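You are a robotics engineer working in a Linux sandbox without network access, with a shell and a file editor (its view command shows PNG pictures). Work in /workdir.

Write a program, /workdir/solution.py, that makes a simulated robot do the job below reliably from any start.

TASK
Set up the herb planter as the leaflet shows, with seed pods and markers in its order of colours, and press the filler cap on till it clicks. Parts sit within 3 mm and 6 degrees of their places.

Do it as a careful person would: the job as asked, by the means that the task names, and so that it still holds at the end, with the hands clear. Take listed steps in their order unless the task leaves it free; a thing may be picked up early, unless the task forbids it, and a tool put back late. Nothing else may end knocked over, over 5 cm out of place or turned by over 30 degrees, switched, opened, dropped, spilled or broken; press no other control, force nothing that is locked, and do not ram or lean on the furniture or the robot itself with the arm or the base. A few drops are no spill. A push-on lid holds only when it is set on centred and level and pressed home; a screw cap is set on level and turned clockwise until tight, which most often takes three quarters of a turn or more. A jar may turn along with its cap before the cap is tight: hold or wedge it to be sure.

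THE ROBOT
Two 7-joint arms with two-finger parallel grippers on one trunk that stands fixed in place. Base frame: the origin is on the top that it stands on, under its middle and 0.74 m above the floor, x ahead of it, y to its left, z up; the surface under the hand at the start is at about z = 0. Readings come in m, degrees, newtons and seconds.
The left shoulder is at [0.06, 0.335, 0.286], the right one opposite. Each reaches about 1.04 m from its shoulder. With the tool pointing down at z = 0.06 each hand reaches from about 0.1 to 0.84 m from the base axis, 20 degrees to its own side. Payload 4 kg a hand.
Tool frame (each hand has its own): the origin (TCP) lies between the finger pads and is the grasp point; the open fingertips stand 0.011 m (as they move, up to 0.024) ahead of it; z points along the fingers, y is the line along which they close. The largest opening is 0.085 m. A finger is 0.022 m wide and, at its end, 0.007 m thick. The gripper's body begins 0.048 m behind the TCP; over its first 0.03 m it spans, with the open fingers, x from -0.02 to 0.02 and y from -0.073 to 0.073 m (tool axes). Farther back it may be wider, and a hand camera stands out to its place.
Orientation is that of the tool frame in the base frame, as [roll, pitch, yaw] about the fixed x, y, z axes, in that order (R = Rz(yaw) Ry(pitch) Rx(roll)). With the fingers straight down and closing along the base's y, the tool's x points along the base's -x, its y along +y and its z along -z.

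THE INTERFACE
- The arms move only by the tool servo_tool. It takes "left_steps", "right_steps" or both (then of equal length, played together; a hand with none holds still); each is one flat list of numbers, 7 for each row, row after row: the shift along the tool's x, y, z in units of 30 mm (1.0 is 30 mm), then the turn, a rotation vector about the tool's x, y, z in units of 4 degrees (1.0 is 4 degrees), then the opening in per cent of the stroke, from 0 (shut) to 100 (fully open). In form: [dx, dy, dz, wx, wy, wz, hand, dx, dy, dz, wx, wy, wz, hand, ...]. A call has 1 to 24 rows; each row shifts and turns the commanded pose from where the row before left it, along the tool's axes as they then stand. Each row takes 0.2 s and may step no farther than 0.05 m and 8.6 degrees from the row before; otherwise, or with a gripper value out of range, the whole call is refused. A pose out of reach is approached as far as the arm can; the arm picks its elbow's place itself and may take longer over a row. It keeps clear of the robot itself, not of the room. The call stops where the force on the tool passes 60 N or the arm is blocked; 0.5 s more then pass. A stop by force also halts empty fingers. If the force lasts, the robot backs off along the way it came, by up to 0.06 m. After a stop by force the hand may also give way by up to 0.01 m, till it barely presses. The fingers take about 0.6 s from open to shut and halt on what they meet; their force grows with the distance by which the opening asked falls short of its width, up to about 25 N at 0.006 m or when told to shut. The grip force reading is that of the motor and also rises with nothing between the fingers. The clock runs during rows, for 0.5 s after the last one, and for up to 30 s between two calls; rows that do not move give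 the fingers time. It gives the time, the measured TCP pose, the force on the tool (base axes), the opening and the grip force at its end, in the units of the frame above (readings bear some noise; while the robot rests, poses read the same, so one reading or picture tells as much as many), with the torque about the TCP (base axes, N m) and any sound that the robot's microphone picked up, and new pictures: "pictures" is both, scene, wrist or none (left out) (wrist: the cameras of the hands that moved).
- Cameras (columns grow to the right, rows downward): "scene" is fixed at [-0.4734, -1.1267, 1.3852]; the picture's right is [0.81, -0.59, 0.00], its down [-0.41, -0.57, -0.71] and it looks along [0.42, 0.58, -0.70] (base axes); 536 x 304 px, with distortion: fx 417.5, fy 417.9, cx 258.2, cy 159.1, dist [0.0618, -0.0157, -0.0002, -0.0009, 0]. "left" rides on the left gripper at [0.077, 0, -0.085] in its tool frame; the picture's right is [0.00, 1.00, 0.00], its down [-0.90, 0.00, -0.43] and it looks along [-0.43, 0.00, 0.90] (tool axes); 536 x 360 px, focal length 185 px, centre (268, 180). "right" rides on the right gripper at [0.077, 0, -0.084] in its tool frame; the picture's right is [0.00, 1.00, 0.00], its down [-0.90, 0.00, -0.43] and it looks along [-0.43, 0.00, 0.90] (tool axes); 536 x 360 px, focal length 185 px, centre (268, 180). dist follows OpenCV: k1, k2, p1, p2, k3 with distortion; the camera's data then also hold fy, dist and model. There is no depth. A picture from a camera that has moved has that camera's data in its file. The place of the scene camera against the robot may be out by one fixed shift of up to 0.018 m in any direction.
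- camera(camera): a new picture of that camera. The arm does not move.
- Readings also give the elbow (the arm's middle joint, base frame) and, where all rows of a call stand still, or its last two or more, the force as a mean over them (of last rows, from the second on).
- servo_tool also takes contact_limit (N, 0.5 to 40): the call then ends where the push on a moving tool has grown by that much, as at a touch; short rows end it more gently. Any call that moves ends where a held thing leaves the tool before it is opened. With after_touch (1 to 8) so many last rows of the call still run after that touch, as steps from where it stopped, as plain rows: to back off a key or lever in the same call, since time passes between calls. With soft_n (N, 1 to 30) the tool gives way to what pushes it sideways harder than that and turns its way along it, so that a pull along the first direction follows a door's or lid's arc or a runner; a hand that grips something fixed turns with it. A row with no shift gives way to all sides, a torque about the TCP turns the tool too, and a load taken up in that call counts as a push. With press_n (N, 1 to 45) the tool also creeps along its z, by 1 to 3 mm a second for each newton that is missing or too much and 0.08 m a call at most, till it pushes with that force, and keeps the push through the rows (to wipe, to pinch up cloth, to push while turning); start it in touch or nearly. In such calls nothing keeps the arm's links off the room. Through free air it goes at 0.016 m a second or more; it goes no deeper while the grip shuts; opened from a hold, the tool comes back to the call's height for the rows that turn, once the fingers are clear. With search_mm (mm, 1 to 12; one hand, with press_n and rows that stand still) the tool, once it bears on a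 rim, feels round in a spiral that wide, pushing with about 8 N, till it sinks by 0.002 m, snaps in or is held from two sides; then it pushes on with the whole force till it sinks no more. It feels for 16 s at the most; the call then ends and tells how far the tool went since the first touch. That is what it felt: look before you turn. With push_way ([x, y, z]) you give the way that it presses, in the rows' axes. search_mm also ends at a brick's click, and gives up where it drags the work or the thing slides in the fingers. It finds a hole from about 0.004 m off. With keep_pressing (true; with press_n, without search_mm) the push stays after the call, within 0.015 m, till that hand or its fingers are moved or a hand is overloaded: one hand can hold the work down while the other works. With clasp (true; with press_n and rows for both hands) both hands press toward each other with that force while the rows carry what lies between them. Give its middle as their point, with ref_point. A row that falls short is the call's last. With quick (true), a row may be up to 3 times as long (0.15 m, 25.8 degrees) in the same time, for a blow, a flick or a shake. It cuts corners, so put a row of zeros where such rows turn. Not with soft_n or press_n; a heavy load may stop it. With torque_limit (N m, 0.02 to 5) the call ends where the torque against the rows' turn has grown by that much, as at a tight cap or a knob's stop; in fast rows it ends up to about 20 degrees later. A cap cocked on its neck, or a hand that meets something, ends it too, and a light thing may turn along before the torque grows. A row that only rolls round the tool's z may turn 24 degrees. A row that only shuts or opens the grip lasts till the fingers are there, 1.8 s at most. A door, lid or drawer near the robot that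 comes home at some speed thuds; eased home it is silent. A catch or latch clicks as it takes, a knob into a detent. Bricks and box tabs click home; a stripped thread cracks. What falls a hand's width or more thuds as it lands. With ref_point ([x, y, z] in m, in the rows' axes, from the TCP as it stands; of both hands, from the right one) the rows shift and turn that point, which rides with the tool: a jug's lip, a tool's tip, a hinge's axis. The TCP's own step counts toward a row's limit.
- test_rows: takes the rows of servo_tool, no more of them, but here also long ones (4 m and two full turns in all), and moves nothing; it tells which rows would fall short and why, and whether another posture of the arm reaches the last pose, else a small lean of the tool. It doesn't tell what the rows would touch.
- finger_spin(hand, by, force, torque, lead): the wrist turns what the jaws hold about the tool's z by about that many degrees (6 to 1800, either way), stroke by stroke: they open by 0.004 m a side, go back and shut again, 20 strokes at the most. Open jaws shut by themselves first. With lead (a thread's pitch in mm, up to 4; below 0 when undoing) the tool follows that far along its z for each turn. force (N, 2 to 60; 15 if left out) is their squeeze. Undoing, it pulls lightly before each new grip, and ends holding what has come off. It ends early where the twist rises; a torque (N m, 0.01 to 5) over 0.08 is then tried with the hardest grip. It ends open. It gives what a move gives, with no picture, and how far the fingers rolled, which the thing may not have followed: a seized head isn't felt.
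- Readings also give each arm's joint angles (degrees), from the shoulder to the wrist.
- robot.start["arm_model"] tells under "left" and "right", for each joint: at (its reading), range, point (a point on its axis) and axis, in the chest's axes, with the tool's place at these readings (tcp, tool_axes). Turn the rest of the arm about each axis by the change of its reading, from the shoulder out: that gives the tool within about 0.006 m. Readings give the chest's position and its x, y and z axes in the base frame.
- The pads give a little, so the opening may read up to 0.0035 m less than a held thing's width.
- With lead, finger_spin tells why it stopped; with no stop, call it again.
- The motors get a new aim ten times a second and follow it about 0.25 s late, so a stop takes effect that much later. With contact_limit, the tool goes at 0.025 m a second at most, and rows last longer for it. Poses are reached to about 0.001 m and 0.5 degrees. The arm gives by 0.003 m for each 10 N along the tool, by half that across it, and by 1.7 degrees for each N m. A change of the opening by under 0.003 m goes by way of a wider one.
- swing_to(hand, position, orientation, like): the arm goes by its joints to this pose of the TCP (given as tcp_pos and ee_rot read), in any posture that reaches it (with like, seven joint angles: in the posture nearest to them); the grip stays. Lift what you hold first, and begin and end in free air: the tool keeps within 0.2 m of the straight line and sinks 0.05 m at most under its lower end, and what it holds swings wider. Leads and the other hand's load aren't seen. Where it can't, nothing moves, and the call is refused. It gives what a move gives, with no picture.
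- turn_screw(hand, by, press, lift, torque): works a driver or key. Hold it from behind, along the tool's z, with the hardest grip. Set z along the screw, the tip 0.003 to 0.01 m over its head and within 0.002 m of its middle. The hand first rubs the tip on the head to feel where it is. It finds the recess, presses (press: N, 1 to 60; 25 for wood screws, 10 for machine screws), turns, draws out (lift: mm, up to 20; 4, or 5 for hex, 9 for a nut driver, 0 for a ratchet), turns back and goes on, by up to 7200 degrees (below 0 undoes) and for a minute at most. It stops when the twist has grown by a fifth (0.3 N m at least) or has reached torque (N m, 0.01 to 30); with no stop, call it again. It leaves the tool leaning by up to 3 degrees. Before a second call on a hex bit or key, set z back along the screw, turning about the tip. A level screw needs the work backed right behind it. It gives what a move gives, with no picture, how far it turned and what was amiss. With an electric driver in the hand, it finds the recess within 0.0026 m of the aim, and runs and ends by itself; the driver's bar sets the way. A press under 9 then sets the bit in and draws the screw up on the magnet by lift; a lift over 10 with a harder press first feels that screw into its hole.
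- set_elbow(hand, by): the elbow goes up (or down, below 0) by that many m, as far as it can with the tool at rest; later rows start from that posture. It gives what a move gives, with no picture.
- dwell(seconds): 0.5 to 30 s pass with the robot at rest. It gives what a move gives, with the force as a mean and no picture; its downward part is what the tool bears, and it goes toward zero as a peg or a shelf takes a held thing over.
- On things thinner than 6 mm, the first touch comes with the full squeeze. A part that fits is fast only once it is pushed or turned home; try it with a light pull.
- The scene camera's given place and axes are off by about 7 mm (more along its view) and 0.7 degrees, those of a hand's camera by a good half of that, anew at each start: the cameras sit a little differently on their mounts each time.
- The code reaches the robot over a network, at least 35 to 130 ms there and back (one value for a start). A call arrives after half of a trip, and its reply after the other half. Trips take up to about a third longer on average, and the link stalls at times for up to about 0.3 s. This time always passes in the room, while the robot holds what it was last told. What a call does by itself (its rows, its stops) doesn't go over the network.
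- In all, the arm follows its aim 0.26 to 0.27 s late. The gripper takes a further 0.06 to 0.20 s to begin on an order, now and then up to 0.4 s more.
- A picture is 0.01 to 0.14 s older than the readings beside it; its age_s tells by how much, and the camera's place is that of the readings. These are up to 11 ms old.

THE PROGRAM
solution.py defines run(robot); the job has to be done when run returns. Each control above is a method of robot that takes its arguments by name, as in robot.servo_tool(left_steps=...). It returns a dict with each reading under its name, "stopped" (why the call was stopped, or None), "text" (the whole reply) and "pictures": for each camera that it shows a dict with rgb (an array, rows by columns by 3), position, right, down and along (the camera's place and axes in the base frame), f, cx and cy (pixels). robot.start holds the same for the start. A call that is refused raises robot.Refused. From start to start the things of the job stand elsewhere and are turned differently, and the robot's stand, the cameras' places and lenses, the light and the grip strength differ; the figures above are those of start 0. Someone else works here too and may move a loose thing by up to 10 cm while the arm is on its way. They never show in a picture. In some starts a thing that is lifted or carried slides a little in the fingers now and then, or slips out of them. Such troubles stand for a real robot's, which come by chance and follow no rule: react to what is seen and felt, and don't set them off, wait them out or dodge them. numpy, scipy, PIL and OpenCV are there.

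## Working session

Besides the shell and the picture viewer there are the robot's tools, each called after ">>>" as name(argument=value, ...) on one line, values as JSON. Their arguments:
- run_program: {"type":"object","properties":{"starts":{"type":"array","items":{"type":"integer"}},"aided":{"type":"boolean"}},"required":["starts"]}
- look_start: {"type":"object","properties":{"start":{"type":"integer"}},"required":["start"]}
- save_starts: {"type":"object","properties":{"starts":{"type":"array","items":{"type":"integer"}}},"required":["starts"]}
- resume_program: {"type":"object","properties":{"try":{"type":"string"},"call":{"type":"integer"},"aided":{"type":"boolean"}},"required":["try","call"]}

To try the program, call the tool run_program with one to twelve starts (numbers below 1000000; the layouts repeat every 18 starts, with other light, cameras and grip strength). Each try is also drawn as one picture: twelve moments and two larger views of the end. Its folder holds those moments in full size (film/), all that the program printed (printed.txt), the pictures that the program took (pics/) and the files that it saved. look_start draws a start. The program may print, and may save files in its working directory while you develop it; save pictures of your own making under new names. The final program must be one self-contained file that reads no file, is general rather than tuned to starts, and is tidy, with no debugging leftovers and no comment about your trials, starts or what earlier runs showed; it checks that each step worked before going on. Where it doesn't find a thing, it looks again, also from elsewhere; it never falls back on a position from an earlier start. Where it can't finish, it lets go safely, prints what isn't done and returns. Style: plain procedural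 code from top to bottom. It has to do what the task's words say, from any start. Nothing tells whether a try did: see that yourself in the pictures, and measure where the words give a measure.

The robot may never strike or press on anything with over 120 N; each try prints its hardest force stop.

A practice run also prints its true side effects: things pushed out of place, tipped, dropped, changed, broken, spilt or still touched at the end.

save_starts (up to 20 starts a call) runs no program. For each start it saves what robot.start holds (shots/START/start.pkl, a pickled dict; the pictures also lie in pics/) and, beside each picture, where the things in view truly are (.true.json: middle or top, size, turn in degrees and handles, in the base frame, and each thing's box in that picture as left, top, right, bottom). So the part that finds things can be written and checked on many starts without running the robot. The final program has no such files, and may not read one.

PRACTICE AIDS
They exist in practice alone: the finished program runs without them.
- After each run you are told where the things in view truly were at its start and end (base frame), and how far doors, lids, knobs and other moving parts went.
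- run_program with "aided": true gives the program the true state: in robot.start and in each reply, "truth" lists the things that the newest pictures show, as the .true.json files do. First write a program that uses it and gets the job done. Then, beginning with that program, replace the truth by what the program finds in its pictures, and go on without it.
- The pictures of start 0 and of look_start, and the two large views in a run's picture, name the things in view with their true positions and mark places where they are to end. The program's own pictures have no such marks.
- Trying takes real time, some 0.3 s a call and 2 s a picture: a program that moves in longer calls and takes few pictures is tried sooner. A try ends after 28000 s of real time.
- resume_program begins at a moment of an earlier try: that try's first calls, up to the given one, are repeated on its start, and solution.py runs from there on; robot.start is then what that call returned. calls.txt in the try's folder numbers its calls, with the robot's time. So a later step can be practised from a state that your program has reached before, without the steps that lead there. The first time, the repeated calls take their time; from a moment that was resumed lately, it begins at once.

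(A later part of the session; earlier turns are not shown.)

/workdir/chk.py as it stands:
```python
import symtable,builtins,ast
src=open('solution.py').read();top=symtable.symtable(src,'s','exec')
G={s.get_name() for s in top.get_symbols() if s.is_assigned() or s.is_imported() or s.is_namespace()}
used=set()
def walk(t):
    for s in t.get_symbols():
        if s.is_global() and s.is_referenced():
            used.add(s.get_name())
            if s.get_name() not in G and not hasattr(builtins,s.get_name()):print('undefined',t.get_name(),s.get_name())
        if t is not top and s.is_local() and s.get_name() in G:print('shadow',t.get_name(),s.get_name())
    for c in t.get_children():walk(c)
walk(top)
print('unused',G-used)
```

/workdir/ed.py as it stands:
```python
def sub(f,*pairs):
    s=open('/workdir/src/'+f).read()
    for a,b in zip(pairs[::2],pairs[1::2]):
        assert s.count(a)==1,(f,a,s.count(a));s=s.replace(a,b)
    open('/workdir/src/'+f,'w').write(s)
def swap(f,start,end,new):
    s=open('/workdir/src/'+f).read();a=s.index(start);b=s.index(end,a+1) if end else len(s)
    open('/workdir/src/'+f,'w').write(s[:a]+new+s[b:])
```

```bash
cd /workdir; ls; ls src; wc -l solution.py src/*; python chk.py; awk 'length>120' solution.py | head
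```

```text
an.sh
ba0.py
ba1.py
ba2.py
build.py
chk.py
crops.py
dv.py
e1.py
e10.py
e11.py
e12.py
e2.py
e3.py
e4.py
e5.py
e6.py
e7.py
e8.py
e9.py
ed.py
ends.py
ends2.py
lg.sh
lib0.py
lib1.py
mont.py
mp.py
pics
runs
shots
sim0.py
solution.py
src
st1.py
st2.py
st3.py
start0
sv.py
t1.py
t10.py
t11.py
t12.py
t13.py
t14.py
t15.py
t16.py
t17.py
t18.py
t19.py
t2.py
t20.py
t21.py
t22.py
t23.py
t24.py
t25.py
t26.py
t27.py
t28.py
t29.py
t3.py
t30.py
t31.py
t32.py
t33.py
t34.py
t35.py
t36.py
t37.py
t38.py
t39.py
t4.py
t40.py
t5.py
t6.py
t7.py
t8.py
t9.py
tmp
v0.py
x1.py
x2.py
x3.py
a_geometry.py
b_parts.py
c_arm.py
d_vision.py
dev.py
e_finding.py
f_room.py
g_looking.py
h_planning.py
i_handling.py
k_job.py
m0.py
t_phys.py
t_survey.py
  2075 solution.py
    89 src/a_geometry.py
   148 src/b_parts.py
   289 src/c_arm.py
   220 src/d_vision.py
    25 src/dev.py
   287 src/e_finding.py
   144 src/f_room.py
   290 src/g_looking.py
   275 src/h_planning.py
   217 src/i_handling.py
   146 src/k_job.py
    83 src/m0.py
    50 src/t_phys.py
    24 src/t_survey.py
  4362 total
shadow rod x
shadow distance x
shadow seat_pose x
shadow free_columns x
shadow rows_for x
shadow finger_mask x
shadow outline x
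shadow ramp x
shadow grid x
shadow find_large x
shadow ring_layers x
shadow find_bounds x
shadow own_seats x
shadow open_seats x
shadow pinches x
shadow attempt x
unused {'run'}
```

```bash
cd /workdir; cat e12.py
```

```text
from ed import sub,swap
sub('b_parts.py',
"""    'cap': [piece(5.4, 18.6, 13.5, tone='blue'), piece(18.6, 20.5, 13.5, 12.1, tone='blue'),
            piece(0, 5.4, 8.9, tone='blue')],
""",
"""    'cap': [piece(5.4, 19, 13.1, tone='blue'), piece(19, 20.1, 13.1, 11.7, tone='blue'), piece(0, 5.4, 9, tone='blue')],
""")
sub('e_finding.py',
"""    if floor_at(w, spot):
        return np.array([floor_at(w, spot)])
""",
"""    if floor_at(w, spot) or spot[1] < w['table'][0][1]:
        return np.array([floor_at(w, spot)])
""",
"""            possible = -0.006 - sunk < lowest(trial) - floor < 0.016 + floor / 3 and trial['seen'] > 45
""",
"""            shown = trial['seen'] > (120 if tone == 'ring' else 45)
            possible = shown and -0.006 - sunk < lowest(trial) - floor < 0.016 + floor / 3
""",
'''def find_parts(w, views, area, ways=('standing', 'lying')):
    """Adds to the known things the missing parts that the views show within an area."""
    area = np.maximum(area[0], w['table'][0]), np.minimum(area[1], w['table'][1])
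    sights = sights_of(w, views, area, 0.0025, 0.03)
    stands = TRUNK + [column(w, hand) for hand in HANDS] + w['leaflet']
''',
'''def find_parts(w, views, area, ways=tuple(LEEWAY)):
    """Adds to the known things the missing parts that the views show within an area."""
    sights = sights_of(w, views, area, 0.0025, 0.03)
    stands = TRUNK + [column(w, hand) for hand in HANDS] + w['room'][3:]
''',
"""            core = (crown(thing) + middle(thing)) / 2
            inside = distance(solids_of_all(w['things']) + stands + w['room'][4:], core) < 0.001
""",
"""            inside = distance(solids_of_all(w['things']) + stands, (crown(thing) + middle(thing)) / 2) < 0.001
""",
'''    """The walls, the leaflet and the robot's own stands."""
    return w['room'][1:] + TRUNK''',
'''    """The walls, the leaflet, the next bench and the robot's own stands."""
    return w['room'][1:] + w['bench'] + TRUNK''')
sub('c_arm.py',
"views=[], things=[], room=[], held={},\n             park={},",
"views=[], things=[], room=[], bench=[], held={},\n             park={},",
"return w['room'] + TRUNK + arm + things", "return w['room'] + w['bench'] + TRUNK + arm + things")
sub('dev.py', "'mount','things','room',", "'mount','things','room','bench','clicked',")
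sub('f_room.py',
"TABLE_DEPTH = 0.78\n",
"""TABLE_DEPTH = 0.78
# So much of the next bench is searched for a part that has rolled away; farther out stands that bench's own leaflet.
BENCH_STRIP = 0.26
""",
"""                 (np.array([0.3, right - 0.53, 0.0]), np.eye(3), np.array([0.6, 0.5, 0.12]), 0.0)]
""",
'''                 block((back - 0.28, back), right - BENCH_STRIP, 0.28)]
    w['bench'] = [block((back - 1.2, back), right - 0.03, 0.12)]


def map_bench(w, views, area):
    """Keeps clear of the next bench only where it isn't bare wood, or a part, from the table's edge on."""
    cells = grid(area, 0.005, 0)
    covered = agreement(w, views, 'wood', cells, sights_of(w, views, area, 0.005, 0)) < 0.4
    covered &= (distance(solids_of_all(w['things']), cells) > 0.03) & (cells[..., 1] < w['table'][0][1] - 0.04)
    ends = np.where(ndimage.binary_opening(covered), cells[..., 1], area[0][1]) + 0.01
    w['bench'] = [block(cells[rows[[0, -1]], 0, 0] + (-0.01, 0.01), ends[rows].max(), 0.12)
                  for rows in np.array_split(np.arange(len(cells)), 20)]
''',
'''def furnish(w, leaflet, bounds):
''',
'''def block(xs, y, height):
    """A solid on the next bench: between two values of x, and from y on to the right."""
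    return np.array([np.mean(xs), y - 0.5, 0]), np.eye(3), np.array([np.ptp(xs) / 2, 0.5, height]), 0.0


def furnish(w, leaflet, bounds):
''')
sub('g_looking.py',
"""    views, need, earlier = list(views), np.full(len(points), float(wanted)), []
""",
"""    views, need, earlier = list(views), np.full(len(points), float(wanted)), []
    if not len(points):
        return views
""",
"""def table_points(w, area):
    area = np.maximum(area[0], w['table'][0]), np.minimum(area[1], w['table'][1])
    points""",
"""def table_round(w, centre, reach):
    centre = np.clip(centre, *w['table'])
    return np.maximum(centre - reach, w['table'][0]), np.minimum(centre + reach, w['table'][1])


def table_points(w, area):
    points""",
'''def search(w, near=None, views=()):
    """Looks for newly missing parts: round a place first, then all over the table, then from more sides."""
''',
'''def search_bench(w):
    """Looks for missing parts on the near end of the next bench."""
    (front, edge), (back, _) = w['table']
    area = np.array([front, edge - BENCH_STRIP]), np.array([back, edge + 0.03])
    views, count = survey(w, np.float64(grid(area, 0.04, 0.03)).reshape(-1, 3), 3, hands=['right']), len(w['things'])
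    if views:
        find_parts(w, views, area, ('standing', 'lying'))
    w['things'][count:] = [thing for thing in w['things'][count:] if thing['match'] > GOOD_MATCH[thing['kind']]]
    log('BENCH', len(views), [(name(t), middle(t), t['match']) for t in w['things'][count:]])  # DEV
    if w['things'][count:]:
        map_bench(w, views, area)


def search(w, near=None, views=()):
    """Looks for newly missing parts: round a place, all over the table, from more sides, and on the next bench."""
''',
"views = survey(w, table_points(w, (centre - reach, centre + reach)), wanted, views)",
"views = survey(w, table_points(w, table_round(w, centre, reach)), wanted, views)",
"find_parts(w, views, (centre - reach - 0.05, centre + reach + 0.05), ('standing', 'lying', 'leaning'))",
"find_parts(w, views, table_round(w, centre, reach + 0.05))",
"""    w['lost'] = len(missing(w))
""",
"""    if len(missing(w)) > w['lost']:
        search_bench(w)
    w['lost'] = len(missing(w))
""",
"    find_parts(w, w['views'], w['table'])\n", "    find_parts(w, w['views'], w['table'], ('standing', 'lying'))\n",
'''    """Fits the target anew in a view; gives the parts near it, itself included, that aren't as they were."""
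    doubtful = []
''',
'''    """Fits the target anew in a view; gives the parts near it, itself included, that aren't as they were.

    A neighbour that was doubted from this very place before, and was found unmoved, isn't doubted again.
    """
    doubtful, eye = [], camera(w, view)[0]
''',
"""        clear = thing['seen'] > 25 and np.linalg.norm(camera(w, view)[0] - thing['p']) < 0.32
""",
"""        misleading = any(np.linalg.norm(eye - place) < 0.03 for place in thing.setdefault('doubted_from', []))
        clear = thing['seen'] > 25 and np.linalg.norm(eye - thing['p']) < 0.32 and not misleading
""",
"""            doubtful.append(thing)
""",
"""            doubtful.append(thing)
            thing['doubted_from'].append(eye)
""")
sub('k_job.py',
"""        log('PUT FAILED, held')  # DEV
""",
"""        log('PUT FAILED, held')  # DEV
        w['failed'].append((hand, *tool_pose(*thing['origin'], thing['first_hold'])))
""")
```

```bash
cd /workdir; cat src/f_room.py src/g_looking.py
```

```text
# ---------------------------------------------------------------- the leaflet and the walls

TABLE_DEPTH = 0.78
# So much of the next bench is searched for a part that has rolled away; farther out stands that bench's own leaflet.
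BENCH_STRIP = 0.26
# The printed sheet in mm from the middle of its lower edge: its size, the frame of the view from above, and the
# three rows of drawn parts (pods of step 6, finished planter, view from above) that give the order of colours.
SHEET, FRAME = (420, 300), ((19, 11), (183, 79))
SWATCHES = [[(-74, 152), (-59, 147), (-41, 140), (-26, 135)], [(-142, 72), (-122, 64), (-97, 55), (-77, 47)],
            [(38, 22), (76, 22), (124, 22), (162, 22)]]


def sheet_pose(tank, back, yaw, lean):
    axes = tank['R'] @ turn(UP, yaw) @ turn([1, 0, 0], 90 - lean)
    return to_world(tank, [0, back / 1000, 0]), axes


def flattened(w, views, p, R, step, image):
    """What the views that face a sheet show on it: their pictures, and where each one counts."""
    points, pictures, counts = p + grid(([-0.3, -0.01], [0.3, 0.31]), step, 0) @ R.T, [], []
    for view in views:
        cam = camera(w, view)
        if unit(cam[0] - points.mean((0, 1))) @ R[:, 2] > 0.45:
            pixels = project(view, cam, points)
            pictures.append(sample(image(view), pixels))
            counts.append(sample(view['free'], pixels))
    return np.array(pictures), np.array(counts)


def find_leaflet(w, views, tank):
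    """The leaflet's pose: the plane behind the tank on which the views agree, and the printed frame on it."""
    def discord(guess):
        ink, counts = flattened(w, views, *sheet_pose(tank, *guess), 0.006, lambda view: toned(view, 'ink'))
        if len(ink) < 2:
            return 0
        ink = (ink / 255 - 0.17) * counts
        squares = (ink ** 2).sum(0)
        return -(ink.sum(0) ** 2 - squares).sum() / ((squares * (counts.sum(0) - 1).clip(0)).sum() + 1)
    guess = min(itertools.product(range(110, 300, 8), (0,), (20, 30, 40)), key=discord)
    plane = minimize(discord, guess, method='Nelder-Mead', options=dict(
        initial_simplex=guess + np.vstack([np.zeros(3), np.diag([5, 3, 4])]), xatol=0.3, fatol=0.01))
    if plane.fun > -0.45:
        return None
    p, R = sheet_pose(tank, *plane.x)
    ink, counts = flattened(w, views, p, R, 0.001, lambda view: toned(view, 'ink'))
    ink = np.float32((ink * counts).sum(0) / (counts.sum(0) + 0.01))
    frame = np.zeros(np.subtract(*FRAME[::-1]) + 13, np.float32)
    frame[5:-5, 5:-5], frame[8:-8, 8:-8] = 1, 0
    frame = cv2.GaussianBlur(frame, (0, 0), 1) - cv2.GaussianBlur(frame, (0, 0), 3)
    score = cv2.matchTemplate(ink[:, :130], frame, cv2.TM_CCORR)
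    shift = np.array(np.unravel_index(score.argmax(), score.shape)) + 6 - (300, 10) - FRAME[0]
    return p + R[:, :2] @ shift / 1000, R


def read_order(w, views, p, R):
    """The colours from left to right as the leaflet shows them; None where it is too unclear."""
    pictures, counts = flattened(w, views, p, R, 0.001, lambda view: view['rgb'])
    sheet = np.log((pictures * counts[..., None]).sum(0) / (counts.sum(0)[..., None] + 0.01) + 15)
    sheet -= sheet.mean(2, keepdims=True)
    likeness = np.zeros((4, 4))
    for row in SWATCHES:
        for place, (u, v) in enumerate(np.add(row, (300, 10))):
            paper = np.median(sheet[u - 20:u + 21, v - 10:v + 21], (0, 1))
            tint = sheet[u - 3:u + 4, v - 2:v + 3].mean((0, 1)) - paper
            likeness[place] += unit(np.array(TINTS)) @ tint / (np.linalg.norm(tint) + 0.05)
    orders = sorted(itertools.permutations(range(4)), key=lambda order: -likeness[range(4), order].sum())
    best, second = (likeness[range(4), order].sum() for order in orders[:2])
    log('order', orders[0], best, second)  # DEV
    return [COLOURS[k] for k in orders[0]] if best > 5 and best - second > 1 else None


def find_bounds(w, views, tank):
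    """The free table top: between the dark lines of the back wall, the left wall and the next bench."""
    x, y, _ = tank['p']
    area = np.array([0.0, y - 0.9]), np.array([x + 0.6, y + 0.9])
    cells = grid(area, 0.004, 0)
    sights = sights_of(w, views, area, 0.004, 0)
    ink, seen = agreement(w, views, 'ink', cells, sights), np.sum(sights, 0) > 0.8
    xs, ys = cells[:, 0, 0], cells[0, :, 1]

    def darkness_of(rows, counted):
        return np.array([np.percentile(row[keep], 33) if keep.sum() > 30 else 0 for row, keep in zip(rows, counted)])
    across = darkness_of(ink, seen & (abs(abs(ys - y) - 0.42) < 0.17)) * (xs > x + 0.22)
    along = darkness_of(ink.T, seen.T & (xs < x + 0.33))
    along -= ndimage.median_filter(along, 21)
    lines = [(xs, across), (ys, along * (ys > y + 0.45)), (ys, along * (ys < y - 0.45))]
    log('bounds', [round(float(darkness.max()), 2) for _, darkness in lines])  # DEV
    return [float(places[darkness.argmax()]) if darkness.max() > 0.04 else None for places, darkness in lines]


def block(xs, y, height):
    """A solid on the next bench: between two values of x, and from y on to the right."""
    return np.array([np.mean(xs), y - 0.5, 0]), np.eye(3), np.array([np.ptp(xs) / 2, 0.5, height]), 0.0


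def furnish(w, leaflet, bounds):
    """Enters the table, the walls, the next bench and the leaflet with its stand as things to keep clear of."""
    (p, R), (back, left, right), (across, high) = leaflet, bounds, np.divide(SHEET, 2000)
    w['table'] = np.array([back - TABLE_DEPTH, right]), np.array([back, left])
    w['sheet'] = leaflet
    w['leaflet'] = [(p + R @ [0, high, -0.004], R, np.array([across, high, 0.004]), 0.0)]
    w['room'] = [half_space([0, 0, 0], UP), half_space([back - 0.004, 0, 0], [-1, 0, 0]),
                 half_space([0, left - 0.004, 0], [0, -1, 0]),
                 (p + R @ [0, high, -0.1], R, np.array([across, high, 0.1]), 0.0),
                 block((back - 0.28, back), right - BENCH_STRIP, 0.28)]
    w['bench'] = [block((back - 1.2, back), right - 0.03, 0.12)]


def map_bench(w, views, area):
    """Keeps clear of the next bench only where it isn't bare wood, or a part, from the table's edge on."""
    cells = grid(area, 0.005, 0)
    covered = agreement(w, views, 'wood', cells, sights_of(w, views, area, 0.005, 0)) < 0.4
    covered &= (distance(solids_of_all(w['things']), cells) > 0.03) & (cells[..., 1] < w['table'][0][1] - 0.04)
    ends = np.where(ndimage.binary_opening(covered), cells[..., 1], area[0][1]) + 0.01
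    w['bench'] = [block(cells[rows[[0, -1]], 0, 0] + (-0.01, 0.01), ends[rows].max(), 0.12)
                  for rows in np.array_split(np.arange(len(cells)), 20)]


def map_table(w):
    """Enters the boards on the table, the markers' holders, and the flat places that are well clear of both."""
    views, cells = w['views'][::len(w['views']) // 50 + 1], grid(w['table'], 0.004, FLOORS[1])
    wood = agreement(w, views, 'wood', cells, sights_of(w, views, w['table'], 0.004, FLOORS[1])) > 0.35
    patches, _ = ndimage.label(ndimage.binary_opening(wood, iterations=2))
    large = np.flatnonzero(np.bincount(patches.ravel()) > 1500)
    boxes = [cv2.minAreaRect(cells[patches == k][:, :2] * 1000) for k in large if k]
    w['boards'] = [(np.r_[centre, -92] / 1000, turn(UP, yaw), np.r_[np.divide(size, 2) + 1, 100] / 1000, 0.0)
                   for centre, size, yaw in boxes]
    for thing in w['things']:
        if thing['kind'] == 'marker' and tilt(thing) < 10 and lowest(thing) < 0.02:
            holder = thing['p'] + 0.006 * UP, thing['R'], np.array([0.01, 0.005, 0.006]), 0.0
            w['holders'].setdefault(thing['colour'], holder)
    places = np.float64(grid((w['table'][0] + 0.06, w['table'][1] - 0.06), 0.02, 0)).reshape(-1, 3)
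    places[:, 2] = FLOORS[1] * (distance(w['boards'], places) < 0)
    w['flat'] = places[off_edges(w, places) > 0.05]


def off_edges(w, points):
    """How far points are from the boards' edges and the holders."""
    from_edges = abs(distance(w['boards'], points * [1, 1, 0] - 0.09 * UP))
    return np.minimum(from_edges, distance(w['holders'].values(), points))


def low_things(w):
    return w['boards'] + list(w['holders'].values())
# ---------------------------------------------------------------- looking round

def ring_pose(w, hand, bearing, radius, z, lean=0, roll=180):
    """Tool poses given by their bearing and distance from the shoulder."""
    radius, z = np.asarray(radius)[..., None], np.asarray(z)[..., None]
    p = w['arm'][hand]['shoulder'] * [1, 1, 0] + turn(UP, bearing)[..., 0] * radius + UP * z
    return p, pointing_down(np.add(bearing, roll), lean)


def free_poses(w, hand, room, *choices):
    """Those of all the ring poses made from these choices that the hand can take with room to spare."""
    p, R = ring_pose(w, hand, *np.transpose(list(itertools.product(*choices))))
    keep = ease(w, hand, p, R) > 6
    p, R, solids = p[keep], R[keep], obstacles(w, hand, parked=True) + [half_space(UP * CRUISE, UP)]
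    keep = clearance(w, hand, p, R, OPEN, solids) > room
    return p[keep], R[keep]


def choose_parking(w):
    """For each hand, a pose as far out to its own side as the room allows."""
    bearings = dict(left=range(55, -30, -5), right=range(-55, 30, 5))
    poses = {hand: free_poses(w, hand, 0.02, bearings[hand], [0.33], [0.34]) for hand in HANDS}
    w['park'] = {hand: (p[0], R[0]) if len(p) else pose(w, hand) for hand, (p, R) in poses.items()}


def park(w, hand):
    """Takes a hand out of the other's way; tells whether it got there."""
    return not w['park'] or is_at(w, hand, *w['park'][hand]) or travel(w, hand, *w['park'][hand])


def sight_lines(view, cam, points):
    """The directions from points to one or more cameras, and what each look is worth (0 to 1)."""
    rays = cam[0] - points
    shown = sample(view['free'], project(view, cam, points).reshape(-1, len(points), 2)).reshape(rays.shape[:-1])
    return unit(rays), shown * ramp(np.linalg.norm(rays, axis=-1), 0.5, 0.22) * ramp(unit(rays)[..., 2], 0.35, 0.6)


def survey(w, points, wanted, views=(), hands=HANDS, most=10, faces=np.zeros(3)):
    """Takes pictures till each point has been seen well `wanted` times, from different sides; gives the views.

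    `faces` holds the normal at each point on a thin part, which shows little when it is seen edge-on.
    """
    views, need, earlier = list(views), np.full(len(points), float(wanted)), []
    if not len(points):
        return views

    def worth(directions, quality):
        quality = quality * np.where(faces.any(-1), ramp(abs(dot(directions, faces)), 0.1, 0.4), 1)
        for old, old_quality in earlier:
            quality = quality * (1 - old_quality * ramp(dot(directions, old), 0.88, 0.99))
        return np.minimum(quality, need)

    def count(view):
        directions, quality = sight_lines(view, camera(w, view), points)
        inside = [thing for thing in w['things'] if distance(solids_of(thing), points).max() < 0.004]
        need[:] -= worth(directions, quality * (0.2 + 0.8 * in_sight(w, view, points, inside)))
        earlier.append((directions, quality))
    for view in views:
        count(view)
    for hand in sorted(hands, key=lambda hand: abs(w['arm'][hand]['shoulder'][1] - points[:, 1].mean())):
        if hand in w['held'] or need.mean() < 0.05:
            continue
        p, R = free_poses(w, hand, 0.02, range(-100, 101, 15), (0.22, 0.31, 0.41, 0.52), (0.18, 0.27), (-25, 0, 25),
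                          (75, 125, 180, 235, 285))
        lens = dict(next(view for view in w['views'] if view['hand'] == hand), tool=pose(w, hand), gap=OPEN)
        lens['free'] = finger_mask(w, lens)
        places, axes = camera(w, dict(lens, tool=(p, R)))
        lines, fresh = sight_lines(lens, (places[:, None], axes), points), np.ones(len(p))
        for _ in range(most):
            gain, here = worth(*lines).sum(1) * fresh, pose(w, hand)
            if gain.max(initial=0) < 0.3 + 0.03 * len(points):
                break
            best = np.argmax(gain / (1 + np.linalg.norm(p - here[0], axis=1) + angle(R[..., 0], here[1][:, 0]) / 300))
            fresh[best], w['gap'][hand] = 0, OPEN
            if park(w, other(hand)) and travel(w, hand, p[best], R[best]):
                views.append(look(w, hand))
                count(views[-1])
    log('survey', len(points), 'views', len(views), 'need', need.mean())  # DEV
    return views


def table_round(w, centre, reach):
    centre = np.clip(centre, *w['table'])
    return np.maximum(centre - reach, w['table'][0]), np.minimum(centre + reach, w['table'][1])


def table_points(w, area):
    points = terrain(w, area, 0.045, 0.03).reshape(-1, 3)
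    return np.float64(points[distance(fixtures(w), points) > 0.015])


def first_look(w):
    """From high up, finds the tank, the leaflet and the walls; tells whether all of them were found."""
    w['room'] = [half_space(UP * CRUISE, UP), half_space([0.62, 0, 0], [-1, 0, 0]),
                 half_space([0, max(0.45, pose(w, 'left')[0][1] + 0.09), 0], [0, -1, 0])]
    w['views'] = [make_view(w, hand, w['robot'].start) for hand in HANDS]
    rounds = [[(42, 0.46, 0.3, 35, 318), (20, 0.37, 0.3, 30, 310), (50, 0.4, 0.32, -25), (15, 0.4, 0.32, -25),
               (-25, 0.4, 0.32, -25), (-50, 0.28, 0.28), (-10, 0.28, 0.28), (35, 0.28, 0.28), (70, 0.28, 0.28)],
              [(60, 0.5, 0.33, -25), (55, 0.42, 0.3, 30, 300), (35, 0.42, 0.33, -25), (0, 0.42, 0.33, -25)]]
    for poses in rounds:
        for ring in poses:
            if travel(w, 'right', *ring_pose(w, 'right', *ring)):
                look(w, 'right')
        w['things'] = []
        tank = find_large(w, w['views'], 'tank')
        w['things'] = [tank]
        calibrate(w, [tank], w['views'])
        leaflet, bounds = find_leaflet(w, w['views'], tank), find_bounds(w, w['views'], tank)
        if tank['match'] > 0.6 and leaflet and None not in bounds:
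            furnish(w, leaflet, bounds)
            choose_parking(w)
            return True
    return False


def level(thing, z):
    upright = turn(unit(cross(thing['R'][:, 2], UP)), tilt(thing))
    thing['p'], thing['R'] = np.r_[middle(thing)[:2], z], upright @ thing['R']


def calibrate(w, things, views):
    """Fits the large parts together with the places of the cameras on the hands."""
    fit(w, things, views, (8, 6, 5, 4, 3, 2, 1.5, 1.5), give=(10, 10, 3, 2, 2, 5), mounts=True)
    level(known(w, 'tank'), 0)
    for view in w['views']:
        view['free'] = finger_mask(w, view)
    log('calibrate', [(t['kind'], np.round(t['p'], 4).tolist(), round(tilt(t), 1), round(float(t['match']), 2)) for t in things], *[np.round(m * 1000, 1) for m in w['mount'].values()])  # DEV


def colour_order(w):
    """Reads the order of colours from the leaflet, from closer up where it is unclear."""
    p, R = w['sheet']
    for wanted in (2, 4, 0):
        order = read_order(w, w['views'], p, R)
        if order or not wanted:
            return order
        survey(w, p + np.c_[np.concatenate(SWATCHES), np.full(12, 5)] @ R.T / 1000, wanted, most=wanted)


def look_over(w, things, wanted, views=(), **limits):
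    """A survey of the tops of these things."""
    points = [to_world(thing, SHAPES[thing['kind']][0]['rings'][1, ::8] * [0.8, 0.8, 1]) for thing in things]
    faces = [thing['R'][:, 1] * (thing['kind'] == 'marker') for thing in things]
    return survey(w, np.concatenate(points), wanted, views, faces=np.repeat(faces, 4, 0), **limits)


def find_deck(w, views):
    """Adds the deck to the known things if the views show it: on a board, or else askew or on top of the tank."""
    trials = []
    for floor in (0.7 * FLOORS[1], 0.064, 0.035):
        deck = find_large(w, views, 'deck', w['table'], floor)
        if floor > FLOORS[1]:
            fit(w, [deck], views, (10, 8, 6, 5, 4, 3), give=(10, 10, 10, 10, 10, 5))
        fit(w, [deck], views, give=(3, 3, 3, 2, 2, 2))
        trials.append(dict(deck, since=min(view['time'] for view in views)))
        if deck['match'] > 0.7:
            break
    deck = max(trials, key=lambda trial: trial['match'])
    w['things'] += [deck] * int(deck['match'] > GOOD_MATCH['deck'])


def refit(w, thing, views, give=(3, 3, 1, 1, 1, 3)):
    """A copy of a thing, fitted to these views; None if they don't show it near its place."""
    trial = dict(thing)
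    fit(w, [trial], views, (5, 3, 2, 1.5), give=give, but=[thing])
    thing['seen'] = trial['seen']
    log('   refit', name(thing), len(views), 'match %.2f %d' % (trial['match'], trial['seen']), np.round((middle(trial) - middle(thing)) * 1000, 1), 'tilt %.0f' % tilt(trial)) if trial['match'] < 0.6 or len(views) > 1 or 'seat' in thing else 0  # DEV
    near = np.linalg.norm(middle(trial) - middle(thing)) < 0.008
    return trial if near and trial['match'] > WEAK_MATCH[thing['kind']] else None


def sits(w, thing, views):
    """Whether the views show a part, given at its seat, within the limits of that place."""
    found = refit(w, thing, views, (3, 3, 2, 2, 2, 3))
    if not found or found['match'] < SEAT_MATCH[thing['kind']]:
        return False
    off = middle(found) - middle(thing)
    return max(np.hypot(*off[:2]), abs(off[2])) < 0.0025 and tilt(found) < (1.2 if thing['kind'] == 'deck' else 5)


def find_seated(w, views):
    """Adds missing parts of the present step that have fallen into a seat; in another colour's they count as loose."""
    kind = w['step']
    for column_x in free_columns(w, kind):
        for colour in {own for each, own in missing(w) if each == kind}:
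            trial = dict(new_thing(kind, *seat_pose(w, kind, column_x), colour), since=views[0]['time'])
            near = views_of(w, views, crown(trial), 4)
            fit(w, [trial], near, (3, 2, 1.5), give=(1, 1, 1, 1, 1, 2))
            vacant = distance(solids_of_all(alike(w, kind, colour)), middle(trial)) > 0
            if vacant and trial['match'] > GOOD_MATCH[kind]:
                placed = dict(trial, **dict(zip('pR', seat_pose(w, kind, column_x))), seat=column_x)
                w['things'].append(placed if belongs(w, trial, column_x) and sits(w, placed, near) else trial)
                log('IN A SEAT', name(trial), column_x, 'seat' in w['things'][-1])  # DEV
                break


def search_bench(w):
    """Looks for missing parts on the near end of the next bench."""
    (front, edge), (back, _) = w['table']
    area = np.array([front, edge - BENCH_STRIP]), np.array([back, edge + 0.03])
    views, count = survey(w, np.float64(grid(area, 0.04, 0.03)).reshape(-1, 3), 3, hands=['right']), len(w['things'])
    if views:
        find_parts(w, views, area, ('standing', 'lying'))
    w['things'][count:] = [thing for thing in w['things'][count:] if thing['match'] > GOOD_MATCH[thing['kind']]]
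    log('BENCH', len(views), [(name(t), middle(t), t['match']) for t in w['things'][count:]])  # DEV
    if w['things'][count:]:
        map_bench(w, views, area)


def search(w, near=None, views=()):
    """Looks for newly missing parts: round a place, all over the table, from more sides, and on the next bench."""
    centre, first = (np.zeros(2), 2.0) if near is None else (near[:2], 0.15 if known(w, 'deck') else 0.26)
    for reach, wanted in dict.fromkeys([(first, 2.2), (max(first, 0.32), 2.2), (2.0, 2.2), (first, 4.4), (2.0, 4.4)]):
        if len(missing(w)) <= w['lost']:
            break
        views = survey(w, table_points(w, table_round(w, centre, reach)), wanted, views)
        if views:
            find_seated(w, views)
            if not known(w, 'deck'):
                find_deck(w, views)
            find_parts(w, views, table_round(w, centre, reach + 0.05))
        audit(w)  # DEV
    if len(missing(w)) > w['lost']:
        search_bench(w)
    w['lost'] = len(missing(w))
    map_table(w)


def take_stock(w):
    """Looks over the whole table, calibrates both hand cameras on tank and deck, and finds the parts."""
    tank = known(w, 'tank')
    survey(w, table_points(w, w['table']), 2.2, w['views'])
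    for hand in HANDS:
        look_over(w, [tank], 3, [view for view in w['views'] if view['hand'] == hand], hands=[hand], most=4)
    calibrate(w, [tank], w['views'])
    find_deck(w, w['views'])
    calibrate(w, w['things'], w['views'])
    find_parts(w, w['views'], w['table'], ('standing', 'lying'))
    audit(w)  # DEV
    search(w, None, w['views'])


def look_again(w, things):
    """Takes a closer look at parts that seem to have moved, and searches for those that have."""
    now, before = w['read']['t'], list(w['things'])
    views = look_over(w, things, 2, most=3)
    gone = []
    for thing in things:
        found = refit(w, thing, views_of(w, views, crown(thing), 4, [thing]), (4, 4, 3, 5, 5, 5))
        if found and found['match'] > GOOD_MATCH[thing['kind']]:
            thing.update(found, since=now, examined=True)
            ground(w, thing, views)
        else:
            gone.append(thing)
            log('GONE', name(thing), thing['p'])  # DEV
    for thing in gone:
        forget(w, thing)
    if gone:
        search(w, gone[0]['p'], views)
    for thing in w['things']:
        if not any(thing is old for old in before):
            thing['examined'] = True


def check_parts(w, view, target):
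    """Fits the target anew in a view; gives the parts near it, itself included, that aren't as they were.

    A neighbour that was doubted from this very place before, and was found unmoved, isn't doubted again.
    """
    doubtful, eye = [], camera(w, view)[0]
    for thing in w['things']:
        if thing['kind'] == 'tank' or 'seat' in thing or np.linalg.norm(thing['p'] - target['p']) > 0.2:
            continue
        found = refit(w, thing, [view])
        misleading = any(np.linalg.norm(eye - place) < 0.03 for place in thing.setdefault('doubted_from', []))
        clear = thing['seen'] > 25 and np.linalg.norm(eye - thing['p']) < 0.32 and not misleading
        if found and thing is target:
            if np.linalg.norm(middle(found) - middle(thing)) > 0.003:
                thing['since'] = view['time']
            recent = [each for each in w['views'] if each['time'] >= thing['since']]
            views = views_of(w, recent, crown(thing), 4, [thing]) or [view]
            thing.update(p=found['p'], R=found['R'])
            fit(w, [thing], views, (2, 1.5), give=(3, 3, 2, 2, 2, 3))
            ground(w, thing, views)
            found = thing.get('examined') or thing['match'] > GOOD_MATCH[thing['kind']]
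        if not found and (clear or thing is target):
            doubtful.append(thing)
            thing['doubted_from'].append(eye)
            log('DOUBT', name(thing), thing['p'], '%.2f' % thing['match'])  # DEV
    return doubtful
```

```bash
cd /workdir; cat src/k_job.py src/dev.py; cat build.py; cat dv.py; cat t30.py; cat x3.py
```

```text
# ---------------------------------------------------------------- the job

# Seconds after which no further move is begun.
TIME_LIMIT = 4500


def follow_deck(w):
    """Fits the deck, which has some play in the tank, to the latest views of it; the seats move along."""
    deck = known(w, 'deck')
    views = [view for view in w['views'] if view['time'] >= deck['since'] and
             np.linalg.norm(camera(w, view)[0] - deck['p']) < 0.3][-5:]
    before = deck['p']  # DEV
    fit(w, [deck], views, (2, 1.5), give=(1, 1, 0.3, 0.01, 0.01, 0.5))
    level(deck, deck['p'][2])
    for thing in w['things']:
        if 'seat' in thing and thing is not deck:
            thing['p'], thing['R'] = seat_pose(w, thing['kind'], thing['seat'])
    log('  deck', np.round((deck['p'] - before) * 1000, 1), np.round((deck['p'] - known(w, 'tank')['p']) * 1000, 1), '%.2f' % deck['match'])  # DEV


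def inspect(w, things, views=()):
    """Looks whether parts that count as seated are, unless these views show it; finds those that aren't."""
    doubtful = [thing for thing in things if not views or not sits(w, thing, views)]
    if doubtful:
        views = look_over(w, doubtful, 3, views, most=4)
    if things[0]['kind'] != 'deck':
        follow_deck(w)
    amiss = [thing for thing in doubtful if not sits(w, thing, views_of(w, views, crown(thing), 4, [thing]))]
    audit(w, things)  # DEV
    for thing in amiss:
        log('NOT SEATED', name(thing))  # DEV
        del thing['seat']
    if amiss:
        look_again(w, amiss)
    elif things[0]['kind'] == 'deck':
        follow_deck(w)


def carry_out(w, plan):
    """Takes one part to its seat or to a stopover."""
    hand, thing, (column_x, p, R) = plan['hand'], plan['thing'], plan['goal']
    if not pick(w, plan):
        return
    w['heard'], thing['moves'] = '', thing.get('moves', 0) + 1
    placed = put(w, hand, p, R, *() if column_x is None else DEPTHS[thing['kind']])
    if placed and column_x is not None:
        if thing['kind'] == 'cap':
            press(w, hand, ((14, 0), (17, 4), (20, 0)))
        let_go(w, hand)
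        thing['seat'] = column_x
        if not is_done(w, thing['kind']):
            open_wide(w, hand, *pose(w, hand))
            grip(w, hand, w['gap'][hand])
            inspect(w, [thing], [look(w, hand)])
    elif placed:
        let_go(w, hand)
        if plan.get('rough'):
            look_again(w, [thing])
    elif holding(w, hand):
        log('PUT FAILED, held')  # DEV
        w['failed'].append((hand, *tool_pose(*thing['origin'], thing['first_hold'])))
        set_aside(w, hand)
        look_again(w, [thing])
    else:
        log('PUT FAILED, lost')  # DEV
        let_go(w, hand)
        forget(w, thing)
        search(w, pose(w, hand)[0])


def dislodge(w, thing, lift):
    """Gets a part out of a place where no proper grasp is to be had."""
    plan = plan_lift(w, thing) if lift else None
    if plan:
        log('LIFT', name(thing), plan['across'])  # DEV
        carry_out(w, plan)
    else:
        nudge(w, thing)


def is_done(w, kind):
    return len(seated(w, kind)) == STEPS[kind] and (kind != 'cap' or w['clicked'])


def do_step(w, kind):
    """Installs all parts of one kind; tells whether they are all in place."""
    w['step'], in_vain = kind, 0
    for _ in range(6 * STEPS[kind] + 16):
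        if is_done(w, kind) and kind != 'cap':
            inspect(w, seated(w, kind))
        if is_done(w, kind) or in_vain > 9 or w['read']['t'] > TIME_LIMIT:
            break
        parts = loose(w, kind)
        plan = plan_step(w, parts)
        if plan and (plan['total'] > 0.5 or in_vain > 1):
            in_vain = 0
            carry_out(w, plan)
        elif parts:
            log('NO PLAN', kind, plan and plan['total'])  # DEV
            if in_vain:
                stuck = [thing for thing in parts if open_seats(w, thing) or floor_at(w, middle(thing))] or parts
                dislodge(w, stuck[in_vain % len(stuck)], in_vain % 3 > 0)
            else:
                look_again(w, parts)
            in_vain += 1
        elif kind == 'cap' and seated(w, kind):
            press_with_fingertips(w, known(w, kind))
            if not w['clicked']:
                del known(w, kind)['seat']
                look_again(w, [known(w, kind)])
        else:
            w['lost'], in_vain = len(missing(w)) - 1, in_vain + 5
            search(w)
    return is_done(w, kind)


def set_up(w):
    if not first_look(w):
        print('The planter, its leaflet or the walls round them were not found.')
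        return
    w['order'] = colour_order(w)
    if not w['order']:
        print('The order of colours could not be read from the leaflet.')
        return
    take_stock(w)
    for kind in (*STEPS, 'marker'):
        if not do_step(w, kind):
            log('STEP FAILED', kind)  # DEV
            return


def run(robot):
    w = begin(robot)
    try:
        set_up(w)
    except (robot.Refused, ArithmeticError, LookupError, ValueError, cv2.error) as error:
        print('The work had to be broken off:', repr(error))
        import traceback; traceback.print_exc()  # DEV
    for hand in HANDS:
        if hand in w['held']:
            set_aside(w, hand)
        park(w, hand)
    short = {kind: count - len(seated(w, kind)) for kind, count in STEPS.items()}
    undone = [f'{count} x {kind}' for kind, count in short.items() if count] + ['click of the cap'] * (not w['clicked'])
    print('Not done: ' + ', '.join(undone) if undone else 'The planter is set up.')
    finish(w)  # DEV
import pickle, time  # DEV
TRUTH={}  # DEV
def name(thing):return f"{thing['colour']} {thing['kind']}" if thing['colour'] else thing['kind']  # DEV
def log(*a):  # DEV
    print(*[np.round(x,4) if isinstance(x,(np.ndarray,float,np.floating)) else x for x in a])  # DEV
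def trace(w,h,poses,options):  # DEV
    r=w['read'];p1,R1=pose(w,h);p,R=poses[-1];w['calls']=w.get('calls',0)+1  # DEV
    print('   .',h[0],r['t'],'n',len(poses),'p',np.round(p1,3),'err',np.round((p1-p)*1000,1),np.round(np.degrees(Rotation.from_matrix(R.T@R1).magnitude()),1),'elb %.0f'%(1000*np.linalg.norm(posture(w,h,p1,R1)['elbow']-r[h+'_elbow'])),'q7',r[h+'_joint angles'][6],'F',r[h+'_force'],'w',r[h+'_gripper_width'],{k:v for k,v in options.items() if k!='pictures'} or '',(r['stopped'] or '')[:110],{k:v for k,v in r.items() if not k.startswith(('left','right','chest','stopped')) and k not in('text','t','pictures','truth')} or '')  # DEV
def dump(w,h,reply):  # DEV
    w['n']=w.get('n',0)+1;w['truth']=reply.get('truth') or []  # DEV
    for t in w['truth']:TRUTH[t['name'],tuple(t['centre'])]=t  # DEV
    print('   pic',w['n'])  # DEV
    st={k:w.get(k) for k in('mount','things','room','bench','clicked','table','sheet','leaflet','park','held','order','failed','gap','boards','holders','step','lost')}  # DEV
    pickle.dump({'hand':h,'rgb':reply['pictures'][h]['rgb'],'pic':{k:v for k,v in reply['pictures'][h].items() if k!='rgb'},'r':{k:v for k,v in reply.items() if k not in('pictures','text')},'state':st},open('v%03d.pkl'%w['n'],'wb'))  # DEV
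def audit(w,things=None):  # DEV
    out=[]  # DEV
    for t in things or w['things']:  # DEV
        key=dict(deck='deck',cup='pod cup',dome='dome',cap='filler',gauge='float gauge',pod='seed pod',marker='marker',tank='xx')[t['kind']];herb=dict(green='basil',purple='chive',yellow='dill',red='thyme').get(t['colour'],'')  # DEV
        c=[x for x in(w.get('truth',[]) if things else TRUTH.values()) if key in x['name'] and herb in x['name']]  # DEV
        if c:x=min(c,key=lambda x:np.linalg.norm(x['centre']-middle(t)));out.append('%s %s tilt %.0f/%.0f'%(name(t),np.round((middle(t)-x['centre'])*1000,1),tilt(t),x['tilt']))  # DEV
    if out or not things:print('  AUDIT','; '.join(out),'' if things else missing(w))  # DEV
def finish(w):  # DEV
    print('END t',w['read']['t'],'calls',w.get('calls'),'pics',w.get('n'));print(' '*2500)  # DEV


import glob,sys
files=sorted(glob.glob('/workdir/src/[a-k]_*.py'));final=len(sys.argv)>1 and sys.argv[1]=='final'
if not final:files.insert(1,'/workdir/src/dev.py')
src=''.join(open(f).read().rstrip('\n')+'\n\n\n' for f in files).rstrip('\n')+'\n'
if final:src=''.join(l for l in src.splitlines(True) if not l.rstrip().endswith('# DEV'))
elif len(sys.argv)>1:src+='\n\n'+open(sys.argv[1]).read()
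compile(src,'solution.py','exec');open('/workdir/solution.py','w').write(src);print(len(src.splitlines()),'lines')
# offline helpers: build the module from src and load recorded views
import glob,pickle,sys,types,importlib,numpy as np,cv2,time
from mont import mont
np.set_printoptions(precision=4,suppress=True,linewidth=200)
def build():
    files=sorted(glob.glob('/workdir/src/[a-k]_*.py'));files.insert(1,'/workdir/src/dev.py')
    src=''.join(open(f).read()+'\n' for f in files);open('/workdir/tmp/S.py','w').write(src);sys.path.insert(0,'/workdir/tmp')
    import S;return S
S=build()
RUNS={int(d.split('start')[1]):d for d in sorted(glob.glob('/workdir/runs/01[01]_start*'))}
def world(k):
    return S.begin(types.SimpleNamespace(start=pickle.load(open(f'/workdir/shots/{k%18}/start.pkl','rb'))))
def addview(w,f):
    d=pickle.load(open(f,'rb'))
    if 'hand' in d: h=d['hand'];pic=dict(d['pic'],rgb=d['rgb']);tr=d['r'].get('truth')
    else: h='left' if '/L_' in f else 'right';pic=d['pic'];tr=d.get('truth')
    w['read']=d['r'];v=S.make_view(w,h,dict(d['r'],pictures={h:pic}));v['raw']=pic['rgb'];v['truth']=tr;v['file']=f;w['views'].append(v);return v
def load(k,d=None):
    w=world(k)
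    for f in sorted(glob.glob((d or RUNS[k])+'/v*.pkl')):addview(w,f)
    return w
KIND={'planter deck':'deck','pod cup':'cup','sprouting dome':'dome','filler cap':'cap','float gauge':'gauge'}
COL=dict(basil='green',chive='purple',dill='yellow',thyme='red')
def truth(views):
    T={}
    for v in views:
        for t in v['truth'] or []:T[t['name'],tuple(t['centre'])]=t
    out=[]
    for (n,c),t in T.items():
        kind=KIND.get(n) or ('pod' if 'seed' in n else 'marker' if 'marker' in n else None)
        if kind is None:continue
        th=S.new_thing(kind,np.array(c)-[0,0,t['size'][2]/2],S.turn(S.UP,t['yaw']),COL.get(n.split()[0]));th['c']=np.array(c);th['tilt']=t['tilt'];out.append(th)
    return out
def draw(w,v,things,scale=2,crop=None,edges=True):
    cam=S.camera(w,v);im=cv2.resize(v['raw'][...,::-1],None,fx=scale,fy=scale,interpolation=cv2.INTER_CUBIC)
    cs,_=cv2.findContours(np.uint8(v['free']),cv2.RETR_LIST,cv2.CHAIN_APPROX_NONE);cv2.polylines(im,[np.int32(c*scale+scale//2) for c in cs],True,(0,255,255),1)
    for t in things:
        if ((S.middle(t)-cam[0])@cam[1])[2]<0.03:continue
        P,N,C=S.outline(t,v,cam);P=S.to_world(t,P);uv=S.project(v,cam,P);ok=S.in_sight(w,v,P,[t])
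        if not ok.any():continue
        off,st=S.find_edges(v,uv,N,C,1.5);hit=np.minimum(st/0.5,1)*np.exp(-0.5*(off/0.8)**2)
        for q,o,hh in zip(uv,ok,hit):
            if o:cv2.circle(im,tuple(np.int32(((q+0.5)*scale-0.5)*16)),8*max(1,scale//3),(255,255,0) if hh>0.5 else (255,0,255),-1,cv2.LINE_AA,4)
    if crop is not None:
        c=np.int32((S.project(v,cam,crop[0])+0.5)*scale);r=crop[1];im=cv2.copyMakeBorder(im,r,r,r,r,0);c=np.clip(c,0,[536*scale-1,360*scale-1]);im=im[c[1]:c[1]+2*r,c[0]:c[0]+2*r]
    return im[::-1,::-1].copy()
def loadcal(k):
    w=world(k);w['mount'],w['things']=pickle.load(open(f'/workdir/tmp/cal{k}.pkl','rb'))
    for f in sorted(glob.glob(RUNS[k]+'/v*.pkl')):addview(w,f)
    return w
def loadworld(k):
    w=world(k);w.update(pickle.load(open(f'/workdir/tmp/world{k}.pkl','rb')))
    for f in sorted(glob.glob(RUNS[k]+'/v*.pkl')):addview(w,f)
    return w
def strip(w,t,V,n=5,scale=6,r=130):
    vs=S.views_of(w,V,S.middle(t),n,[t]);return [draw(w,v,[t],scale,(S.middle(t),r)) for v in vs]+[np.zeros((2*r,2*r,3),np.uint8)]*(n-len(vs))
def rundir(d,upto=999,start=None):
    import re
    k=int(re.search(r'start(\d+)',d).group(1));w=world(k);fs=sorted(glob.glob(f'/workdir/runs/{d}/v*.pkl'))[:upto]
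    st=pickle.load(open(fs[-1],'rb'))['state'];w['mount']=st['mount']
    for f in fs:
        v=addview(w,f);v['held']=bool(pickle.load(open(f,'rb'))['state']['held'])
    w['all']=list(w['views']);w['views']=[v for v in w['views'] if not v['held']];w.update({a:b for a,b in st.items() if b is not None});return w
from dv import *
def state(d,n):
    x=pickle.load(open(f'runs/{d}/v{n:03d}.pkl','rb'));w=world(int(d.split('start')[1]));w.update({a:b for a,b in x['state'].items() if b is not None});w['read']=x['r'];w['failed']=[];w['held']={}
    return w
def flat(w):
    places=np.float64(S.grid((w['table'][0]+0.06,w['table'][1]-0.06),0.02,0)).reshape(-1,3);places[:,2]=S.FLOORS[1]*(S.distance(w['boards'],places)<0);w['flat']=places[S.off_edges(w,places)>0.05]
if __name__=='__main__':
  for d,n in (('018_start33',210),('018_start33',217),('018_start33',294),('018_start44',173),('018_start44',180),('017_start31',156)):
    w=state(d,n);o=state('018_start'+d[-2:],42);w['holders'],w['boards']=o['holders'],o['boards'];flat(w)
    t=[t for t in w['things'] if t['kind']=='marker' and 'seat' not in t][-1];t0=time.time()
    n_=len(list(S.pinches(t)));t1=time.time()
    p=S.plan_lift(w,t)
    print(d,n,S.name(t),S.middle(t),t['R'][2],n_,'%.1f %.1f s'%(t1-t0,time.time()-t1),p and (p['total'],p['hand'],p['across'],S.tool_pose(t['p'],t['R'],p['hold']),p['goal'][1]))
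_hover = hover
_rng = {}
TIME_LIMIT = 2500
def hover(w, hand, p, R, load):
    if hand not in w['held']:
        return _hover(w, hand, p, R, load)
    rng = _rng.setdefault(0, np.random.default_rng(int(abs(w['robot'].start['right_tcp_pos'][0]) * 1e4)))
    kind = w['held'][hand]['kind']
    if _rng.get('n', 0) >= 4 or w['held'][hand].get('moves', 0) > 1 or rng.random() > dict(cup=0.12, pod=0.2, marker=0.4, dome=0.25).get(kind, 0):
        return _hover(w, hand, p, R, load)
    _rng['n'] = _rng.get('n', 0) + 1
    share = rng.uniform(0.5, 0.95)
    top = lifted(p, R, w['gap'][hand], load)
    park(w, other(hand))
    start, goal = np.array(w['read'][hand + '_joint angles']), joints_for(w, hand, top[None], R[None])[0]
    (a,), (b,), _ = forward(w['arm'][hand], (start + share * (goal - start))[None])
    travel(w, hand, lifted(a, b, 0.04, load, 0), b)
    log('INJECTED DROP FAILED', name(w['held'][hand]), share, pose(w, hand)[0])
    grip(w, hand, min(width(w, hand) + 0.008, OPEN))
    grip(w, hand, 0)
    return _hover(w, hand, p, R, load)
```

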